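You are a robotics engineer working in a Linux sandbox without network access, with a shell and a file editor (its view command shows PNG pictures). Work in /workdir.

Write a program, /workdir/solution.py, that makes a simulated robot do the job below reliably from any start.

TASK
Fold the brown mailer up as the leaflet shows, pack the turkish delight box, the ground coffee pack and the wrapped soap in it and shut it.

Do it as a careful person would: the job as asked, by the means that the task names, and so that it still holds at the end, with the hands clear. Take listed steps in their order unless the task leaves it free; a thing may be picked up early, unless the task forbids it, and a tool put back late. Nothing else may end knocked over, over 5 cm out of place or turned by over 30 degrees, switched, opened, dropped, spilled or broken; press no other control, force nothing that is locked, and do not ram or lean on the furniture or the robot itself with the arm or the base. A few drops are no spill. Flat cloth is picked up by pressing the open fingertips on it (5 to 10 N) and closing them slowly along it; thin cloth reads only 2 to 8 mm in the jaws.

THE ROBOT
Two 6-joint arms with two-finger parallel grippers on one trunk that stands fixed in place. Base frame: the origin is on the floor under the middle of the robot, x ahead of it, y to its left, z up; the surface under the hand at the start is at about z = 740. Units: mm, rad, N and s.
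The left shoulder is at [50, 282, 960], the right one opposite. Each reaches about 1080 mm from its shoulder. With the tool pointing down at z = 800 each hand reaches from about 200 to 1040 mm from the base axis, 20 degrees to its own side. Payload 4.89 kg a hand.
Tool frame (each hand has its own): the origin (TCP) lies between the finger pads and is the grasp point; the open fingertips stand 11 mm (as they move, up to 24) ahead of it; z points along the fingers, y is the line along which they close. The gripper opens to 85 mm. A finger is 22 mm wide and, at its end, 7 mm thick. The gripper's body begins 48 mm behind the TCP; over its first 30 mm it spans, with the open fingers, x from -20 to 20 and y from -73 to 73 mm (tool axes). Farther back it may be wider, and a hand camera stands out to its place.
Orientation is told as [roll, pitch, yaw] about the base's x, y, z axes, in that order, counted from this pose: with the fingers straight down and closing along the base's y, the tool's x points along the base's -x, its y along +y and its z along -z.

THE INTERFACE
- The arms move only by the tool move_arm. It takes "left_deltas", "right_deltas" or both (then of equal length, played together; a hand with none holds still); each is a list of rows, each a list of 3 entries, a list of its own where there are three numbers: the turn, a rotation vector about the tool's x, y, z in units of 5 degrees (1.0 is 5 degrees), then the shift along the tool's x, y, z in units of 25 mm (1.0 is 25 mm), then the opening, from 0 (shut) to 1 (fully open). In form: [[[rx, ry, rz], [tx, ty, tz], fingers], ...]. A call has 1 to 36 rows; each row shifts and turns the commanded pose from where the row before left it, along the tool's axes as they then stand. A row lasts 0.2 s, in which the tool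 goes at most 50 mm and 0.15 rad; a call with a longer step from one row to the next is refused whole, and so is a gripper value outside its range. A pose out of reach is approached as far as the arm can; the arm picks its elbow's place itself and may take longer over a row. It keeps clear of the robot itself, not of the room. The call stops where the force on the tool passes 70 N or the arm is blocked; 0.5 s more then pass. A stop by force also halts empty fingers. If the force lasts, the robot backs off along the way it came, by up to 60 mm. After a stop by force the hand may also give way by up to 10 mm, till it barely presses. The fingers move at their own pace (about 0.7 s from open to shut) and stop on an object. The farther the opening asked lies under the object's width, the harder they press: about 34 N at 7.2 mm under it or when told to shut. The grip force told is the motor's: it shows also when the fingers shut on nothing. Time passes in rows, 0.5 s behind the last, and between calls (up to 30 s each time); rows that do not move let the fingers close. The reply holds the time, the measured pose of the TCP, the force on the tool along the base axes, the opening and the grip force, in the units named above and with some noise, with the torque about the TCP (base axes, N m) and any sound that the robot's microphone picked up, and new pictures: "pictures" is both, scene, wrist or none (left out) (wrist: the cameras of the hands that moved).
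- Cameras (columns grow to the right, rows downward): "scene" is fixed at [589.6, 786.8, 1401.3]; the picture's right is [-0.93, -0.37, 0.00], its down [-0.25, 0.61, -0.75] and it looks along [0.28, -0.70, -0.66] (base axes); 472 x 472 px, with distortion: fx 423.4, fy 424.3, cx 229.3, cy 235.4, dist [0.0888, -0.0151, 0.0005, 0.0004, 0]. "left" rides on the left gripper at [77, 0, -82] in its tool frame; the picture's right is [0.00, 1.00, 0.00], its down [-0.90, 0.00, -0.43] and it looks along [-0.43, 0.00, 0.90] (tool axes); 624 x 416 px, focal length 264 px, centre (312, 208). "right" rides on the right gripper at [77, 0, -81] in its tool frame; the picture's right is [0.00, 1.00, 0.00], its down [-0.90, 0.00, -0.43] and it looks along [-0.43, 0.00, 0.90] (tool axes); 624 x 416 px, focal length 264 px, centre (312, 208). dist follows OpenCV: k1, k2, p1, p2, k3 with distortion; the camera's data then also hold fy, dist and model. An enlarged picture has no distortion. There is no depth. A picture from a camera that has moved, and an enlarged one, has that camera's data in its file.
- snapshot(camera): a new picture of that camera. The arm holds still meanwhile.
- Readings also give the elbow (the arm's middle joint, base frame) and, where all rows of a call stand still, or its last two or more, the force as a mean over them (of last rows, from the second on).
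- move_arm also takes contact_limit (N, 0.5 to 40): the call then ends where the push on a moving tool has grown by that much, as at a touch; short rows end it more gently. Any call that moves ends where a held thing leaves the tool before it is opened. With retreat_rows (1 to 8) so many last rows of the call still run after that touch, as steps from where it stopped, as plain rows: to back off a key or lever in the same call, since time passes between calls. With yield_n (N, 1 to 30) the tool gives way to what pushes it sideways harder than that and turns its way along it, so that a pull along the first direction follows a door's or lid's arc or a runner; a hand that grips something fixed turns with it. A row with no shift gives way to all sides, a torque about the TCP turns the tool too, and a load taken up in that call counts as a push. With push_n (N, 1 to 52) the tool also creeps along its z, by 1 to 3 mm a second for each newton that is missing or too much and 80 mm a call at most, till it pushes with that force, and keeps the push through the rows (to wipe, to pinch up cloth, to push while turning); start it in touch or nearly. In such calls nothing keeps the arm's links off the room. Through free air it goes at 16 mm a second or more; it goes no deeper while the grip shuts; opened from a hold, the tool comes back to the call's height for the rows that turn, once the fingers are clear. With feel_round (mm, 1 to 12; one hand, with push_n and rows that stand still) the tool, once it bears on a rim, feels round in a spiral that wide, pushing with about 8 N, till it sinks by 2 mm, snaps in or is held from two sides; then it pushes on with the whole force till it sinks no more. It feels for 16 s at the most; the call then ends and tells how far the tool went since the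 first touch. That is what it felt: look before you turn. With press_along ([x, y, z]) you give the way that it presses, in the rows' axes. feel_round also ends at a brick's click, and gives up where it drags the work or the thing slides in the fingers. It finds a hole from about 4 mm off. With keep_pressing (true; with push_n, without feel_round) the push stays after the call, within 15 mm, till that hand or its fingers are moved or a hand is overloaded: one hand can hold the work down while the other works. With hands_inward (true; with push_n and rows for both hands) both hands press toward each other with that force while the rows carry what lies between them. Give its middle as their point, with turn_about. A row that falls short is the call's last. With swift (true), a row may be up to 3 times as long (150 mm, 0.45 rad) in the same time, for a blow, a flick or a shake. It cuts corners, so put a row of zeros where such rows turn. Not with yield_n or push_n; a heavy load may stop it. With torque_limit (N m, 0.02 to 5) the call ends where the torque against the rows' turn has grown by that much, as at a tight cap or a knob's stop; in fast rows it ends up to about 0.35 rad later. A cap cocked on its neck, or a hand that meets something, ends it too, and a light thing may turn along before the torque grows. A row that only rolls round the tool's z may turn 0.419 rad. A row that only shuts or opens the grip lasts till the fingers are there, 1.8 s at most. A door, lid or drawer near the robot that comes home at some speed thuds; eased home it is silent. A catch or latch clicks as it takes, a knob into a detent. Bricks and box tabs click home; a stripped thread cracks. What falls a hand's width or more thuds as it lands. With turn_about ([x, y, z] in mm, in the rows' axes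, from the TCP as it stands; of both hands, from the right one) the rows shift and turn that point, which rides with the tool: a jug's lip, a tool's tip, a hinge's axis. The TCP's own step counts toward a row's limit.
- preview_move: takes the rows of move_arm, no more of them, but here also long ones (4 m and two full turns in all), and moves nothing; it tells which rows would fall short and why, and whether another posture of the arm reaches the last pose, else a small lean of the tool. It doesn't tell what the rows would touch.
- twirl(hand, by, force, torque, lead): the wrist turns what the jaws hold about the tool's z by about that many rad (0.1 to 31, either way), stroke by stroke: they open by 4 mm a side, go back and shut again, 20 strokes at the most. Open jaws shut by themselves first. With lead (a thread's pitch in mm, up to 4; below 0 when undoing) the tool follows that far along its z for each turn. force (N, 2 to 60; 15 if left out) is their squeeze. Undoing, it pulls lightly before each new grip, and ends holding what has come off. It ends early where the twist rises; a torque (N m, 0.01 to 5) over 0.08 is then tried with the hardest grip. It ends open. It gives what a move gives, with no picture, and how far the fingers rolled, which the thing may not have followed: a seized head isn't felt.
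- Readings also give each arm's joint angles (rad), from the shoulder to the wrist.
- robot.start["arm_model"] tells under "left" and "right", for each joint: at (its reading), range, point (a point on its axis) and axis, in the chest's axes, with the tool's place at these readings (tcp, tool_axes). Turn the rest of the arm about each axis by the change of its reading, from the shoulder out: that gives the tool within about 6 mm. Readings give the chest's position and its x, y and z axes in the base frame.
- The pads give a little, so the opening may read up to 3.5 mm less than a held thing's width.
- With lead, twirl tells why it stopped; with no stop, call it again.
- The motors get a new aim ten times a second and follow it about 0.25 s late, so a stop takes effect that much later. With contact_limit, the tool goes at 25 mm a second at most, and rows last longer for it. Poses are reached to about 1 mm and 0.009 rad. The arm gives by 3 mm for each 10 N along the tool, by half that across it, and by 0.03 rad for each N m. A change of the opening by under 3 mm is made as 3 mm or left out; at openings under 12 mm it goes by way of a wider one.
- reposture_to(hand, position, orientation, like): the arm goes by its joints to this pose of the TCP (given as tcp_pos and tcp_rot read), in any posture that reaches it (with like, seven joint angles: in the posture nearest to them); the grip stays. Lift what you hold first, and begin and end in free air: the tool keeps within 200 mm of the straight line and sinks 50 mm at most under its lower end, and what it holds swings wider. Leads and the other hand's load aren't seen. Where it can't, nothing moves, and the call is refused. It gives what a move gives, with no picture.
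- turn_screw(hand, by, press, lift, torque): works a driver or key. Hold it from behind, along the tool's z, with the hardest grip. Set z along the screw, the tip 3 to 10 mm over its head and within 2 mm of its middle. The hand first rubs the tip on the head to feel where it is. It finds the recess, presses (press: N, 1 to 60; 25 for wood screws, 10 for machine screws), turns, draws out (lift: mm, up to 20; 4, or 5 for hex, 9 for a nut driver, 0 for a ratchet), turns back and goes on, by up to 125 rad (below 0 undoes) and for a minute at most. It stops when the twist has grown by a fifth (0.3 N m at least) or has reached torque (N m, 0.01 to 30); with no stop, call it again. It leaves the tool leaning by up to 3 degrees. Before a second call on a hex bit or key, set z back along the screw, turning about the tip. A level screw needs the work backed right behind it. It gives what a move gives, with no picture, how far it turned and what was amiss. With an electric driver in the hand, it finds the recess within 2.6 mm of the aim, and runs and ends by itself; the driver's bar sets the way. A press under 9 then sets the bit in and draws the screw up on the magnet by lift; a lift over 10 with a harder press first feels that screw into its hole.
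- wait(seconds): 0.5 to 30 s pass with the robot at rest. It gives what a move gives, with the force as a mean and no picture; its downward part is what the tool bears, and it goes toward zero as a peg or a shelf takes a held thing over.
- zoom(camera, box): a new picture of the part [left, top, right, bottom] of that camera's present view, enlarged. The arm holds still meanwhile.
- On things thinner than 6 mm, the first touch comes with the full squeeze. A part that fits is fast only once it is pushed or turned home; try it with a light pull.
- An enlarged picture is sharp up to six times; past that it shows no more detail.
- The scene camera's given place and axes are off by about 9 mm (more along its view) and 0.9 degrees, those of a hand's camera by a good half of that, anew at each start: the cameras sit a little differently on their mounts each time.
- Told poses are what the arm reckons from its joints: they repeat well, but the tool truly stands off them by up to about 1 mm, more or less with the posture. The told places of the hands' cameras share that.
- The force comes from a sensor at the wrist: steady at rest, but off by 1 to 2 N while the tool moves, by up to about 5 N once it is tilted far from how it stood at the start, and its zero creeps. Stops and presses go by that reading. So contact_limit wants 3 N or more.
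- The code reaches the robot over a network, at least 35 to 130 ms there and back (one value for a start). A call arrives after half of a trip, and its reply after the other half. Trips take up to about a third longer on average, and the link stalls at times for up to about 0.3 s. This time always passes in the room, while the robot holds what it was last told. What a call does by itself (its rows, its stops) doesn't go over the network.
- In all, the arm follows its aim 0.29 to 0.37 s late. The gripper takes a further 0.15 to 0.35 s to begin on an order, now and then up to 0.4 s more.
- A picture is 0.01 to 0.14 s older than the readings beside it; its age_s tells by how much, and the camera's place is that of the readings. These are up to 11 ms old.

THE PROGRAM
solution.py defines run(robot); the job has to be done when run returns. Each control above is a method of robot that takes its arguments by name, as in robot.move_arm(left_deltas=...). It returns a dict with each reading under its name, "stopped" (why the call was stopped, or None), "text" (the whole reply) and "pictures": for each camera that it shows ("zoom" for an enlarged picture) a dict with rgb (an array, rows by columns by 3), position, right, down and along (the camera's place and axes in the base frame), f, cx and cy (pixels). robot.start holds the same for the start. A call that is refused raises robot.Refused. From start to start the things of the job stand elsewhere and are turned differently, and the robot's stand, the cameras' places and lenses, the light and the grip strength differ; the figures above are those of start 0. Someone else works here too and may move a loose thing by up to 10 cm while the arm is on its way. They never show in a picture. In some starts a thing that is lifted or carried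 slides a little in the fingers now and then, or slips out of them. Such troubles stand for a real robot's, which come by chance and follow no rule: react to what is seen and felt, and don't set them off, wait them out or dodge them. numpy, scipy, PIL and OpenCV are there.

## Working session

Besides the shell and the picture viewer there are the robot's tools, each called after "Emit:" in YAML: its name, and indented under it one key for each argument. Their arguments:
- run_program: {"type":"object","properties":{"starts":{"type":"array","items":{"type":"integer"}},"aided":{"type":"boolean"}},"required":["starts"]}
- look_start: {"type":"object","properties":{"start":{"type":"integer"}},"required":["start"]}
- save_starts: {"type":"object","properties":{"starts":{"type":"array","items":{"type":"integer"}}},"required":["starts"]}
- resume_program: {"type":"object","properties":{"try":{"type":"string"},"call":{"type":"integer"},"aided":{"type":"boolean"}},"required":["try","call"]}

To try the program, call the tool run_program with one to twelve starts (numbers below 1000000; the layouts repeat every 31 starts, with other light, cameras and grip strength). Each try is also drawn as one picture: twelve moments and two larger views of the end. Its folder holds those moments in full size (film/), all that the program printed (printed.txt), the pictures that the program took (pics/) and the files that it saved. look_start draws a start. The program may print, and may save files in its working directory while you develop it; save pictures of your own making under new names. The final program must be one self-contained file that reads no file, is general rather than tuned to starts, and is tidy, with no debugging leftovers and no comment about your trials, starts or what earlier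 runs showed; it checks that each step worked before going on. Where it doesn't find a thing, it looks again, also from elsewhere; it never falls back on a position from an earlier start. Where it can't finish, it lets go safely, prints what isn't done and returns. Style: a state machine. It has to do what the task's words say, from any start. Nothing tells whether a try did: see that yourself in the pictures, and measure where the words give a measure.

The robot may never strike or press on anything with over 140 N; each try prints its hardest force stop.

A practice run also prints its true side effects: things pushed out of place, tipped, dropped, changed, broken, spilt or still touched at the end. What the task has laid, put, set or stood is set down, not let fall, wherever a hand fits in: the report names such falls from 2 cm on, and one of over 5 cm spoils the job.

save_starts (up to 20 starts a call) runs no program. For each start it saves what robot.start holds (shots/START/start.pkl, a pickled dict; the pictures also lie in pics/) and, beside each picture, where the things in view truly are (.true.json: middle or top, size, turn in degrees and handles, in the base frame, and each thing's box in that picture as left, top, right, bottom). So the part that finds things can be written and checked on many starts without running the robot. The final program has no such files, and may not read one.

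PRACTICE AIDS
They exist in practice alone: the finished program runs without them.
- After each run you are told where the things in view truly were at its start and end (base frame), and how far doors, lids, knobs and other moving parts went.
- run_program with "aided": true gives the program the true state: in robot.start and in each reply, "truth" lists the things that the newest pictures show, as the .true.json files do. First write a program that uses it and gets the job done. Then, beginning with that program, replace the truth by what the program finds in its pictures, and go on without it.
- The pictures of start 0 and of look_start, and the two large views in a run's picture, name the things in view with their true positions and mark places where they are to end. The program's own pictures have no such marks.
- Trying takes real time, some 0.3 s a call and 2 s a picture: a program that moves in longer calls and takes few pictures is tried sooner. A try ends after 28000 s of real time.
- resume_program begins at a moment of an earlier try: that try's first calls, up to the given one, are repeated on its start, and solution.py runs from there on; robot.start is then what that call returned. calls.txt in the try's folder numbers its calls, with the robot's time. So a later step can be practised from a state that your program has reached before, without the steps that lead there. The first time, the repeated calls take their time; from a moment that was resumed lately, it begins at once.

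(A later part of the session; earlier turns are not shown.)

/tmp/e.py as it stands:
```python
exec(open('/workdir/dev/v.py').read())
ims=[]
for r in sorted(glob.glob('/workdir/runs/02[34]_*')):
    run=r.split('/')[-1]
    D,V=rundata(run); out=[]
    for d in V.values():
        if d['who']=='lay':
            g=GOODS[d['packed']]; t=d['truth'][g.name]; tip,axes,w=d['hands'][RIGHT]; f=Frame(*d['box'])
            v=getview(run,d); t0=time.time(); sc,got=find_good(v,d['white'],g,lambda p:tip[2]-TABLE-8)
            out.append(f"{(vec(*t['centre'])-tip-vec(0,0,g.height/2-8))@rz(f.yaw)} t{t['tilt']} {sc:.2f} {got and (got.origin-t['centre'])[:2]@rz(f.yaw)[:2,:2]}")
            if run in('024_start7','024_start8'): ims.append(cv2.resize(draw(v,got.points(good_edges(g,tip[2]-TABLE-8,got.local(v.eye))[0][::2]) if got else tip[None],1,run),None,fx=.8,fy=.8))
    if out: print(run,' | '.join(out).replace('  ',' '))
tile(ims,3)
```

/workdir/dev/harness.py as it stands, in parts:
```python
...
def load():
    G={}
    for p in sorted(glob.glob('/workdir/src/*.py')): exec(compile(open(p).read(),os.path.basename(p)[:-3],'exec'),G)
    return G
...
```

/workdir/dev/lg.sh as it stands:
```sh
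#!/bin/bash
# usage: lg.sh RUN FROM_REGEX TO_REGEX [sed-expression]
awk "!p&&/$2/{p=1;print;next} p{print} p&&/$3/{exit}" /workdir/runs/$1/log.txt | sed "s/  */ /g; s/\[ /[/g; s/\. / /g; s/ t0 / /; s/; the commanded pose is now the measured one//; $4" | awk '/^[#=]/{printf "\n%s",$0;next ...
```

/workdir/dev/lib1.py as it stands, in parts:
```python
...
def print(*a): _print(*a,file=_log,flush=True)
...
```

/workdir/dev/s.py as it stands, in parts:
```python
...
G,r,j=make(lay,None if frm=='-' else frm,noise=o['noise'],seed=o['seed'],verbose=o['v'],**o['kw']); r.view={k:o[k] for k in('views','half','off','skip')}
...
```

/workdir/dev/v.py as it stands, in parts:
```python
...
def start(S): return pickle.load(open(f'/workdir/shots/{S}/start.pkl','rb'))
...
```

View /workdir/m.png

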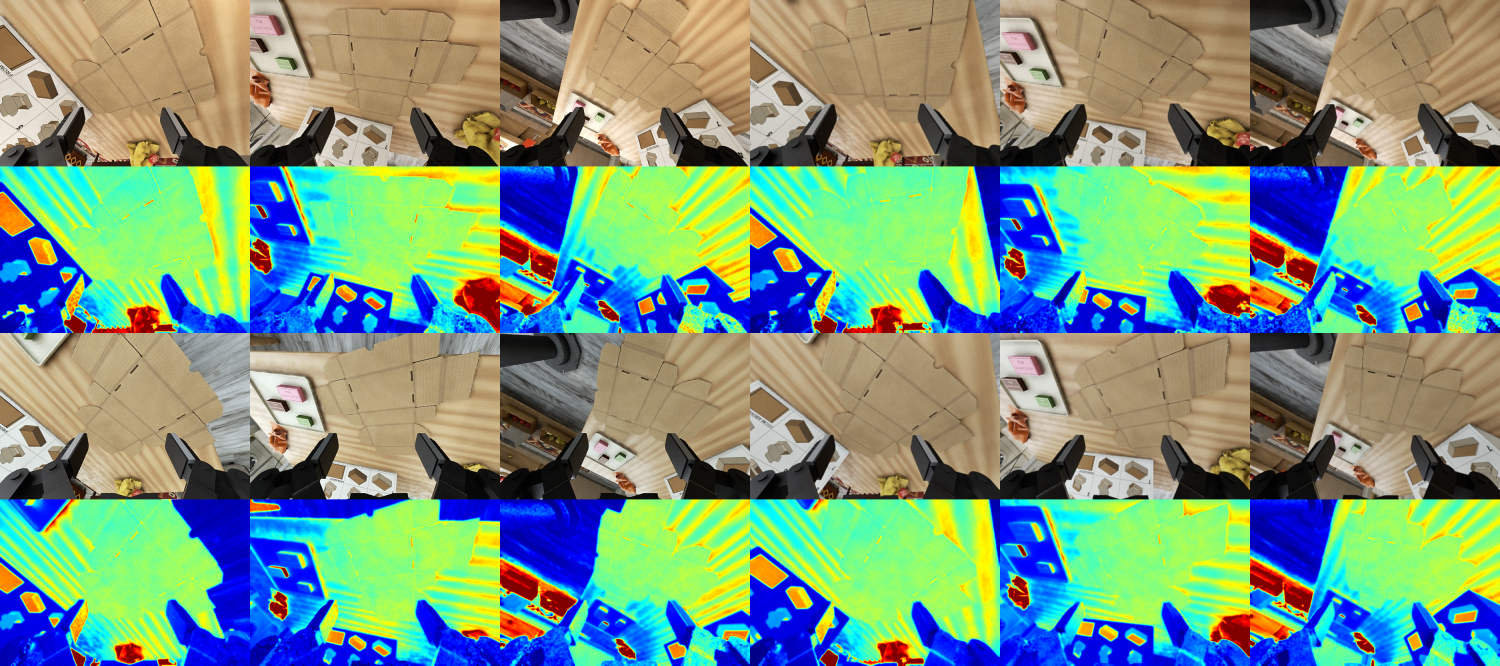

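```bash
cd /workdir; sed -i "s/tip,axes,w=d/tip,axes,w,_=d/" /tmp/e.py; python3 /tmp/e.py
```

```text
023_start1 [-3. -0.2 1.2] t1 0.00 None | [-2.6 -0.1 2.9] t0 0.00 [ 652.7 -144.2] | [-3.4 -0.7 0.6] t0 0.00 None
023_start10 [-0.3 0.1 1.8] t0 0.00 [ 700.7 -218.7] | [-0.6 -0.1 2.5] t0 0.00 [653.9 175.5] | [-0. -0.3 0.8] t0 0.00 None
023_start15 [ 0.4 -0.4 -2.2] t0 0.00 [680.  -0.6] | [ 0.8 -0.7 1.3] t0 0.00 [ 631. -149.7] | [ 0.9 -0.2 4. ] t0 0.00 None
023_start2 [-1.3 0.9 1.4] t0 0.00 [657. 130.8] | [-0.8 0.3 2.5] t0 0.00 [621.2 257.8] | [0.1 0.3 1.6] t0 0.00 None
023_start4 [-1.2 0.3 1.1] t0 0.00 None | [-1.5 -0.4 2.9] t0 0.00 [577.3 294.4] | [-0.3 -0.1 -0.3] t0 0.00 None
023_start5 [-0.9 -1.3 1. ] t0 0.01 [107.8 -85.5] | [-1. -1.  3.4] t0 0.00 [ 608.4 -269.2] | [-0.2 -1.1 2.9] t0 0.00 None
023_start6 [1.8 0.1 2.2] t0 0.00 None | [ 2.3 -0.2 0.9] t0 0.00 [446.9 218.4] | [ 3.  0. -0.8] t0 0.00 None
023_start8 [0.5 0.3 0.8] t0 0.00 None | [-0.4 -0.6 2.1] t0 0.00 [663.1 -54.3] | [-0.2 -0.6 1.1] t0 0.00 None
023_start9 [ 0.2 -0.3 0.3] t0 0.00 [582.8 97.8] | [ 0.6 -0.3 0.5] t0 0.00 [ 472.2 -316.9] | [ 0.8 -0.1 0.8] t0 0.00 None
024_start11 [-0.3 -0.3 2.5] t0 0.00 [ 271.4 -104.9] | [0. 0.6 3.2] t0 0.00 [ 280.3 -221.7] | [0.6 0.1 2.5] t0 0.00 None
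024_start13 [-0.9 0.  1.9] t0 0.00 [312.7 141.4] | [-0.4 -0.8 2.3] t0 0.00 [530.3 251. ] | [-0.4 -0.5 1. ] t0 0.00 None
024_start14 [-1.4 0.2 -4.6] t0 -0.00 [ 96.3 -12.6] | [ 0.3 -0.1 -8.6] t3 0.00 [ 685.9 -142.2] | [0.5 0.3 0.2] t0 0.00 None
024_start15 [ 1.4 -0.6 0.5] t0 0.00 [675. -74.8] | [ 0.2 -0.1 1. ] t0 0.00 [510.4 454.1] | [ 0.5 -0.3 1.2] t0 0.00 None
024_start7 [-2.4 -0. -0.1] t0 0.00 None | [-1.6 -0.5 3.9] t0 0.00 [662.5 -54.4] | [-2.1 -0.2 0.7] t1 0.00 None
024_start8 [-0.4 -0.  1.4] t0 -0.00 [ 201.4 -111.2] | [-1.9 0.5 3.4] t0 0.00 [673.8 -89.7] | [-1.1 -0.1 0.3] t0 0.00 None
```

View /workdir/m.png

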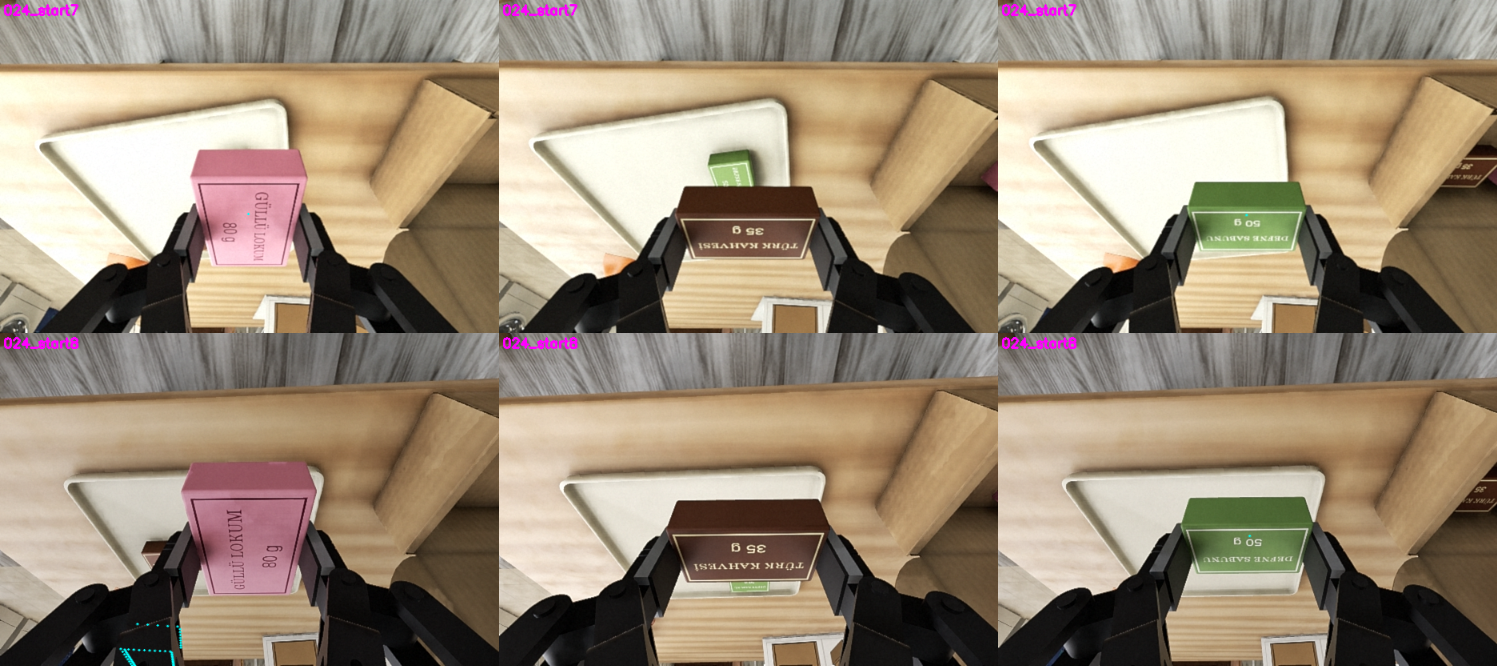

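```bash
cd /workdir; S='s/ [LR]*[BFIOLW][WTE]=[0-9]*//g; s/ e\[[^]]*\]//;s/ soap\[.*//; s/ ([0-9,.-]*)//'; W=200 dev/lg.sh 024_start14 "== pack" "== crease" "$S" | grep -E "pick|lay" | head -28
```

```text
#242 t337 pick r:[84.1 -293.2 249.9] F[-0.7 -0.3 -0.3] w84.8 | | delight[64 -254 15.] y90 coffee[129 -349 14.] y0 t0 | GOOD #244 turkish delight box score 0.253 err [-0.8 0.8 -0.1] 
#246 t341 pick r:[66.9 -254.7 71.5] F[0.4 -0.4 -0.3] w84.8 | | delight[64 -254 15.] y90 coffee[129 -349 14.] y0 t0 | GOOD #248 turkish delight box score 0.198 err [-1.9 0.3 -0.2] 
#250 t343 pick r:[66.5 -254.6 36.9] F[-0.2 -0.5 0.5] w74.0 | | delight[64 -254 15.] y90 coffee[129 -349 14.] y0 t0
#252 t345 pick r:[66.7 -254.5 12.3] F[0.3 -0.1 -0.1] w74.0 | | delight[64 -254 15.] y90 coffee[129 -349 14.] y0 t0
#254 t347 pick r:[66.6 -254.7 12.6] F[0.1 -0.5 -1.9] w52.0 | | delight[63 -255 17.] y90 coffee[129 -349 14.] y0 t0
#256 t348 pick r:[65.6 -254.6 47.4] F[0.1 -0.6 -1.4] w52.0 | | delight[62 -255 52.] y90 coffee[129 -349 14.] y0 t0
#258 t351 lay r:[-14.3 -244.2 104.9] F[0.2 -0.3 -1.3] w52.0 | | delight[-19 -242 103.] y0 coffee[129 -349 14.] y0 t0
#265 t356 lay r:[5.3 49 29.6] F[-0.2 -0.4 -1 ] w52.0 | | delight[2 51 28.] y0 t15 coffee[129 -349 14.] y0 | TEXT stopped in row 4 (right hand): the force on the tool changed by as much as was asked; t
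#267 t358 lay r:[5.3 48.2 22.4] F[0.5 -0.3 0.4] w52.0 | | delight[2 50 20.] y0 t15 coffee[129 -349 14.] y0
#269 t360 lay r:[-23.6 21.2 124.8] F[-0.2 -0.2 -0.6] w59.6 | | delight[2 51 14.] y-1 coffee[129 -349 14.] y0 t0
#275 t367 pick r:[80.6 -293.8 250.3] F[-0.3 0.1 -0.9] w84.8 | | delight[2 51 14.] y-1 coffee[129 -349 14.] y0 t0 | GOOD #277 ground coffee pack score 0.257 err [0.1 1.2 -0.8] 
#279 t369 pick r:[129.7 -349.5 72.7] F[-0 -0.1 0.4] w84.8 | | delight[2 51 14.] y-1 coffee[129 -349 14.] y0 t0 | GOOD #281 ground coffee pack score 0.230 err [-0.8 1.4 -0 ] 
#283 t371 pick r:[129.5 -349.2 37 ] F[-0.9 -0.2 0.1] w84.8 | | delight[2 51 14.] y-1 coffee[129 -349 14.] y0 t0
#285 t372 pick r:[129.4 -349.3 12.3] F[-0.2 -0.8 -0.2] w84.8 | | delight[2 51 14.] y-1 coffee[129 -349 14.] y0 t0
#287 t374 pick r:[128.9 -349.2 12.2] F[0.3 -0.2 -0.4] w70.0 | | delight[2 51 14.] y-1 coffee[128 -348 15.] y0 t0
#289 t375 pick r:[128.9 -349.2 47.3] F[0.1 -0.1 -0.8] w70.0 | | delight[2 51 14.] y-1 coffee[129 -348 42.] y0 t2
#291 t377 lay r:[-14.7 -244.8 104.3] F[0.1 -0.7 -0.5] w70.0 | | delight[2 51 14.] y-1 coffee[-16 -244 98.] y0 t3
#298 t382 lay r:[28.4 -28.8 28.2] F[0.4 -0.3 -0.3] w70.0 | | delight[2 51 14.] y-1 coffee[26 -28 22.] y-1 t8 | TEXT stopped in row 3 (right hand): the force on the tool changed by as much as was asked
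#300 t383 lay r:[28.4 -28.8 24.3] F[0.1 -0.8 0.7] w70.0 | | delight[2 51 14.] y-1 coffee[26 -28 18.] y-1 t8
#302 t386 lay r:[-5.3 -14.1 128.2] F[0.8 -0.2 -0.8] w77.2 | | delight[2 51 14.] y-1 coffee[26 -28 13.] y-1 t0
#308 t391 pick r:[81.1 -293.7 250.4] F[-0.7 -0.4 -0.4] w84.8 | | delight[2 51 14.] y-1 coffee[26 -28 13.] y-1 t0 | GOOD #310 wrapped soap score 0.255 err [-2 0.7 -0 ] 
#312 t394 pick r:[187.5 -250.2 71.9] F[-0.7 -0.6 0.1] w84.8 | | delight[2 51 14.] y-1 coffee[26 -28 13.] y-1 t0 | GOOD #314 wrapped soap score 0.240 err [-1.4 1.5 0.1] 
#316 t396 pick r:[189 -250.2 37.7] F[0.3 -0.9 0.1] w82.0 | | delight[2 51 14.] y-1 coffee[26 -28 13.] y-1 t0
#318 t398 pick r:[189 -250.1 12.2] F[0.4 -0.3 0.4] w82.0 | | delight[2 51 14.] y-1 coffee[26 -28 13.] y-1 t0
#320 t400 pick r:[188.8 -250.2 12.5] F[0.1 -0.3 -1 ] w60.0 | | delight[2 51 14.] y-1 coffee[26 -28 13.] y-1 t0
#322 t401 pick r:[188.6 -250.3 47 ] F[-0.2 -0.2 -1 ] w60.0 | | delight[2 51 14.] y-1 coffee[26 -28 13.] y-1 t0
#324 t403 lay r:[-14.7 -245.5 105 ] F[1 -0.1 -0.5] w60.0 | | delight[2 51 14.] y-1 coffee[26 -28 13.] y-1 t0
#331 t407 lay r:[-19.4 -28.4 27 ] F[0.5 -0.1 0 ] w60.0 | | delight[2 51 14.] y-1 coffee[26 -28 13.] y-1 t0
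```

```bash
cd /workdir
python3 - <<'E'
import pickle,numpy as np
s=pickle.load(open('/workdir/shots/2/start.pkl','rb')); m=s['arm_model']['right']
print({k:(v if k!='joints' else [(j['at'],j['range']) for j in v]) for k,v in m.items()})
E
grep -n "def \|^class" dev/rep.py dev/s.py dev/harness.py | cut -c1-150; cat dev/s.py | head -70
```

```text
{'at': [0.12008, 0.22846, 0.0, 1.68843, 1.9155, 1.56957, 0.11886], 'range': [[-2.96706, 2.96706], [-1.65806, 1.95477], [0.0, 0.0], [0.03491, 2.86234], [-1.15192, 4.76475], [-2.96706, 2.96706], [-3.05433, 3.05433]], 'point': [[60.0, -420.0, 0.0], [43.5, -283.0, 0.0], [43.5, -283.0, 0.0], [154.7, -401.5, 414.0], [520.8, -357.3, 280.9], [505.6, -231.3, 280.9], [604.7, -219.2, 180.8]], 'axis': [[0.0, 0.0, 1.0], [-0.1198, 0.9928, 0.0], [0.0, 0.0, 0.0], [-0.1198, 0.9928, 0.0], [0.1198, -0.9928, 0.0], [-0.9928, -0.1198, 0.0015], [-0.0017, 0.001, -1.0]], 'slides': [False, False, False, False, False, False, False], 'tcp': [604.5, -219.0, 38.7], 'tool_axes': [[-1.0, -0.0012, 0.0017], [-0.0012, 1.0, 0.001], [-0.0017, 0.001, -1.0]]}
dev/rep.py:6:def V(*a): return np.array(a,float)
dev/rep.py:7:def rect(x0,x1,y0,y1): return [(x0,y0),(x1,y0),(x1,y1),(x0,y1)]
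dev/rep.py:8:def panels():
dev/rep.py:30:def ahead(w): return 11+np.sqrt(57.5**2-(37-(85-w)/2)**2)-44
dev/rep.py:31:def f(v): return ' '.join('%.6g'%x for x in np.ravel(v))
dev/rep.py:32:def arm_points(h,p,R):
dev/rep.py:42:def arm_caps(h,p,R):
dev/rep.py:45:def segdist(a,b,c,d):
dev/rep.py:48:def build(edge,tray,goods,mu_f,dt,mu_c=0.45):
dev/rep.py:50:    def prism(name,pts3): assets.append(f'<mesh name="{name}" vertex="{f(np.array(pts3)/1000)}"/>'); return name
dev/rep.py:51:    def body(n):
dev/rep.py:94:class Refused(Exception): pass
dev/rep.py:95:class Robot:
dev/rep.py:97:    def __init__(s,c=(773,206),th=9,edge=575,tray=(770,-165),goods=GOODS,mu_f=0.6,dt=0.001,angles=None,spring=0.44,seed=0,bias=0.0,mu_c=
dev/rep.py:113:    def aim(s,h,p,R):
dev/rep.py:115:    def pose(s,h):
dev/rep.py:117:    def width(s,h): return s.d.qpos[s.fa[h]]*2000
dev/rep.py:118:    def force(s,h):
dev/rep.py:124:    def links(s,h):
dev/rep.py:132:    def note(s,k,v):
dev/rep.py:134:    def arms(s):
dev/rep.py:147:    def tick(s):
dev/rep.py:154:    def survey(s):
dev/rep.py:162:    def run(s,T,target=None,stop=None):
dev/rep.py:174:    def move_arm(s,left_deltas=None,right_deltas=None,pictures=None,contact_limit=None,push_n=None,keep_pressing=False,press_along=None
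dev/rep.py:195:    def wait(s,seconds): s.run(min(seconds,0.5)); return s.reply()
dev/rep.py:196:    def boxpose(s):
dev/rep.py:198:    def angles(s): return dict(zip(s.names,deg(s.d.qpos[s.qa])))
dev/rep.py:199:    def state(s):
dev/rep.py:202:    def report(s):
dev/rep.py:204:    def reply(s,why=None):
dev/rep.py:209:    def save(s,fn): pickle.dump(dict(q=s.d.qpos.copy(),v=s.d.qvel.copy(),t=s.d.time,**{k:getattr(s,k) for k in('rest','mx','cmd','g','g
dev/rep.py:210:    def load(s,fn):
dev/rep.py:214:    def faces(s):
dev/rep.py:228:    def render(s,az,el,centre,half,size=(420,360),skip=()):
dev/rep.py:246:    def shot(s,tag=''):
dev/rep.py:250:    def montage(s,fn,cols=4):
dev/harness.py:5:def load():
dev/harness.py:9:def moved(dx,dy,turn=0):
dev/harness.py:16:def make(lay='nom',load_from=None,noise=0,seed=0,verbose=True,**kw):
dev/harness.py:21:    def frame():
dev/harness.py:24:    def view(side,fr=None,way=None):
dev/harness.py:26:    def find_mailer(view,guess,folds,doubts,*a):
dev/harness.py:28:    def find_good(view,white,g,floor_at):
dev/harness.py:34:    def clicky(*a,**k):
dev/harness.py:41:    def goods():
dev/harness.py:47:    def save(name):
dev/harness.py:54:    def go2(*a,**k):
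"""usage: s.py layout from|- state[=savename],... [key=value ...]"""
from harness import *
lay,frm,stages=sys.argv[1:4]; o=dict(film=0,views=((215,25),),half=330,off=(40,0,70),cols=6,noise=0,seed=0,skip=('arm0','arm1','arm2'),kw=dict(mu_c=0.3),t0=0,save=1,v=1)
for a in sys.argv[4:]: k,v=a.split('=',1); o[k]=eval(v)
ALL='survey raise_back stand_back stand_front fold_ears=earsL fold_ears=earsR roll_sides=sideR roll_sides=sideL pack=p1 pack=p2 pack=p3 crease_tuck shut'.split()
if stages=='all': stages=','.join(ALL[0 if frm=='-' else [a.split('=')[-1] for a in ALL].index(frm)+1:])
G,r,j=make(lay,None if frm=='-' else frm,noise=o['noise'],seed=o['seed'],verbose=o['v'],**o['kw']); r.view={k:o[k] for k in('views','half','off','skip')}
r.film=[o['film'],r.d.time+o['t0']] if o['film'] else None
try:
    for st in stages.split(','):
        n,*args=st.split('=')[0].split(':'); out=getattr(j,n)(*[eval(a,G) for a in args]); print('==',st,f'{r.d.time:.0f}s',r.state(),out)
        if o['save']: j.save(st.split('=')[-1])
    j.goods()
except G['Trouble'] as e: print('TROUBLE',e,r.state())
finally:
    if o['film']: r.shot('end'); r.montage('/workdir/m.png',o['cols'])
```

```bash
cd /workdir; cat dev/harness.py; sed -n 28,29p dev/rep.py | cut -c1-250; sed -n 95,112p dev/rep.py | cut -c1-260
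```

```text
"""Runs the program's states in the replica, with the truth (plus noise) in place of vision."""
import sys,time,pickle,os,glob; sys.path.insert(0,'/workdir/dev')
import rep, numpy as np
np.set_printoptions(precision=1,suppress=True,linewidth=200)
def load():
    G={}
    for p in sorted(glob.glob('/workdir/src/*.py')): exec(compile(open(p).read(),os.path.basename(p)[:-3],'exec'),G)
    return G
def moved(dx,dy,turn=0):
    c,s=np.cos(np.radians(turn)),np.sin(np.radians(turn))
    return {k:((770+dx+c*(p[0]-770)-s*(p[1]+165),-165+dy+s*(p[0]-770)+c*(p[1]+165),p[2]),y+turn,z,col) for k,(p,y,z,col) in rep.GOODS.items()}
LAY={'nom':dict(c=(751,225),th=36,edge=575,tray=(770,-165)),'far':dict(c=(802,314),th=-7,edge=675,tray=(870,-65),goods=moved(100,100)),
     'rot':dict(c=(760,156),th=29,edge=625,tray=(782,-224),goods=moved(12,-59,90))}
CODE={'FW':'front','BW':'back','LID':'lid','TF':'tuck',**{s+a:(b,n) for s,n in(('L',1),('R',-1)) for a,b in dict(FE='front ear',BE='back ear',OW='outer',WT='top',IW='inner',LW='wing').items()}}
KEEP=('box','folds','locked','packed','carried','table','tray')
def make(lay='nom',load_from=None,noise=0,seed=0,verbose=True,**kw):
    G=load(); r=rep.Robot(**{**LAY[lay],**kw},seed=seed); F=G['Frame']; rng=np.random.default_rng(seed)
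    if load_from: r.load(f'/tmp/st_{lay}_{load_from}.pkl')
    j=G['Job'](r); A=j.arms
    for sd,h in G['HAND'].items(): A.aim[sd]=A.measured(sd,r.g[h])
    def frame():
        p,R=r.boxpose(); e=rng.normal(0,1,3)*noise
        return F(p[0]+e[0],p[1]+e[1],np.degrees(np.arctan2(R[1,0],R[0,0]))+0.4*e[2])
    def view(side,fr=None,way=None):
        if way is not None: A.go(fr,{side:[way,way]})
    def find_mailer(view,guess,folds,doubts,*a):
        unsure=[k for o in doubts for k in o[0]]; an={CODE[k]:v for k,v in r.angles().items()}; return G['Sighting'](frame(),{**folds,**{k:an[k] for k in unsure}},1)
    def find_good(view,white,g,floor_at):
        n=[k for k in r.goods if k in g.name][0]; a=r.m.joint(n).qposadr[0]; q=r.d.qpos[a:a+7]; yaw=np.degrees(2*np.arctan2(q[6],q[3]))+(0 if n=='delight' else 90)
        er=rng.normal(0,1,3)*noise; f=F(q[0]*1000+er[0],q[1]*1000+er[1],yaw+er[2])
        return (1,f) if floor_at(f.origin) is not None else (0,None)
    j.view=view; j.white=0
    ago=A.go
    def clicky(*a,**k):
        try: return ago(*a,**k)
        finally:
            an=r.angles()
            if sys._getframe(2).f_code.co_name in('go','seat_side') and any(an[s+'WT']>78 and an[s+'WT']+an[s+'IW']>175 and sd not in j.locked for s,sd in(('L',1),('R',-1))): A.heard+='click'
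    A.go=clicky
    G.update(find_mailer=find_mailer,find_good=find_good,calibrate=lambda *a:(np.zeros(6),frame(),1),white_balance=lambda *a:0,find_table=lambda *a:F(r.edge,0,0),find_tray=lambda *a:F(*LAY[lay]['tray'],0))
    def goods():
        p,R=r.boxpose(); out=[]
        for n in r.goods:
            a=r.m.joint(n).qposadr[0]; q=r.d.qpos[a:a+7]; out.append(f"{n}{R.T@(q[:3]*1000-p)} {np.degrees(2*np.arctan2(q[6],q[3])):.0f}")
        print(*out)
    j.goods=goods
    def save(name):
        r.save(f'/tmp/st_{lay}_{name}.pkl')
        open(f'/tmp/st_{lay}_{name}.txt','w').write(repr({**{k:getattr(j,k) for k in KEEP},'held':A.held}))
    j.save=save
    if load_from:
        D=eval(open(f'/tmp/st_{lay}_{load_from}.txt').read(),{**G,'array':np.array}); A.held=D.pop('held'); j.__dict__.update(D)
    go=A.go
    def go2(*a,**k):
        try: return go(*a,**k)
        finally:
            fr=sys._getframe(1)
            while fr.f_code.co_name in('go','go2','view','settle'): fr=fr.f_back
            rp=r.report()
            if verbose==2 or (verbose and rp): print(f'{r.d.time:5.1f} {fr.f_code.co_name}:{fr.f_lineno} {r.state() if verbose==2 else ""} | {rp}')
    A.go=go2
    return G,r,j
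    return P
PAN=panels()
class Robot:
    Refused=Refused
    def __init__(s,c=(773,206),th=9,edge=575,tray=(770,-165),goods=GOODS,mu_f=0.6,dt=0.001,angles=None,spring=0.44,seed=0,bias=0.0,mu_c=0.45):
        s.m=m=mujoco.MjModel.from_xml_string(build(edge,tray,goods,mu_f,dt,mu_c)); s.d=d=mujoco.MjData(m); s.edge=edge; s.spring=spring; s.goods=list(goods)
        s.names=[n for n in PAN if n!='base']; s.jid=np.array([m.joint(n).id for n in s.names]); s.qa=m.jnt_qposadr[s.jid]
        s.ty=np.array([0.81e-3*PAN[n][3] for n in s.names]); s.spring=spring*np.array([1.13 if n[1:] in('FE','BE') else 0.92 if n in('FW','BW') else 1 for n in s.names]); s.rest=np.zeros(len(s.names)); s.mx=np.zeros(len(s.names))
        s.box=m.joint('box').qposadr[0]; d.qpos[s.box:s.box+7]=[c[0]/1000,c[1]/1000,0.7415,np.cos(rad(th)/2),0,0,np.sin(rad(th)/2)]
        for n,(a,mx) in (angles or {}).items(): i=s.names.index(n); d.qpos[s.qa[i]]=rad(a); s.rest[i]=a; s.mx[i]=mx
        s.cmd={'left':(V(649,240,975),R0.copy()),'right':(V(623,-182,995),R0.copy())}; s.g={h:85. for h in H}; s.gc=dict(s.g)
        rng=np.random.default_rng(seed); s.bias={h:rng.normal(0,1,3)*bias for h in H}
        s.ha={h:m.joint(h+'0').qposadr[0] for h in H}; s.fa={h:m.joint(h+'ay').qposadr[0] for h in H}
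        s.lk={h:[[m.geom(f'{h}.{l}{n}').id for l in('link','coup','drv')] for n in 'ab'] for h in H}
        for h in H:
            for g in np.ravel(s.lk[h]): m.geom_sameframe[g]=0
            s.aim(h,*s.cmd[h]); a=s.ha[h]; d.qpos[a:a+7]=m.qpos_spring[a:a+7]
            for n in 'ab': a=m.joint(h+n+'y').qposadr[0]; d.qpos[a:a+2]=(0.0425,0.011)
        s.lastw={h:-1 for h in H}; s.n=int(round(0.01/dt)); s.frames=[]; s.film=None; s.notes={}; s.press={h:0. for h in H}; s.calls=0
        s.arms(); s.run(0.1); s.start=s.reply()
```

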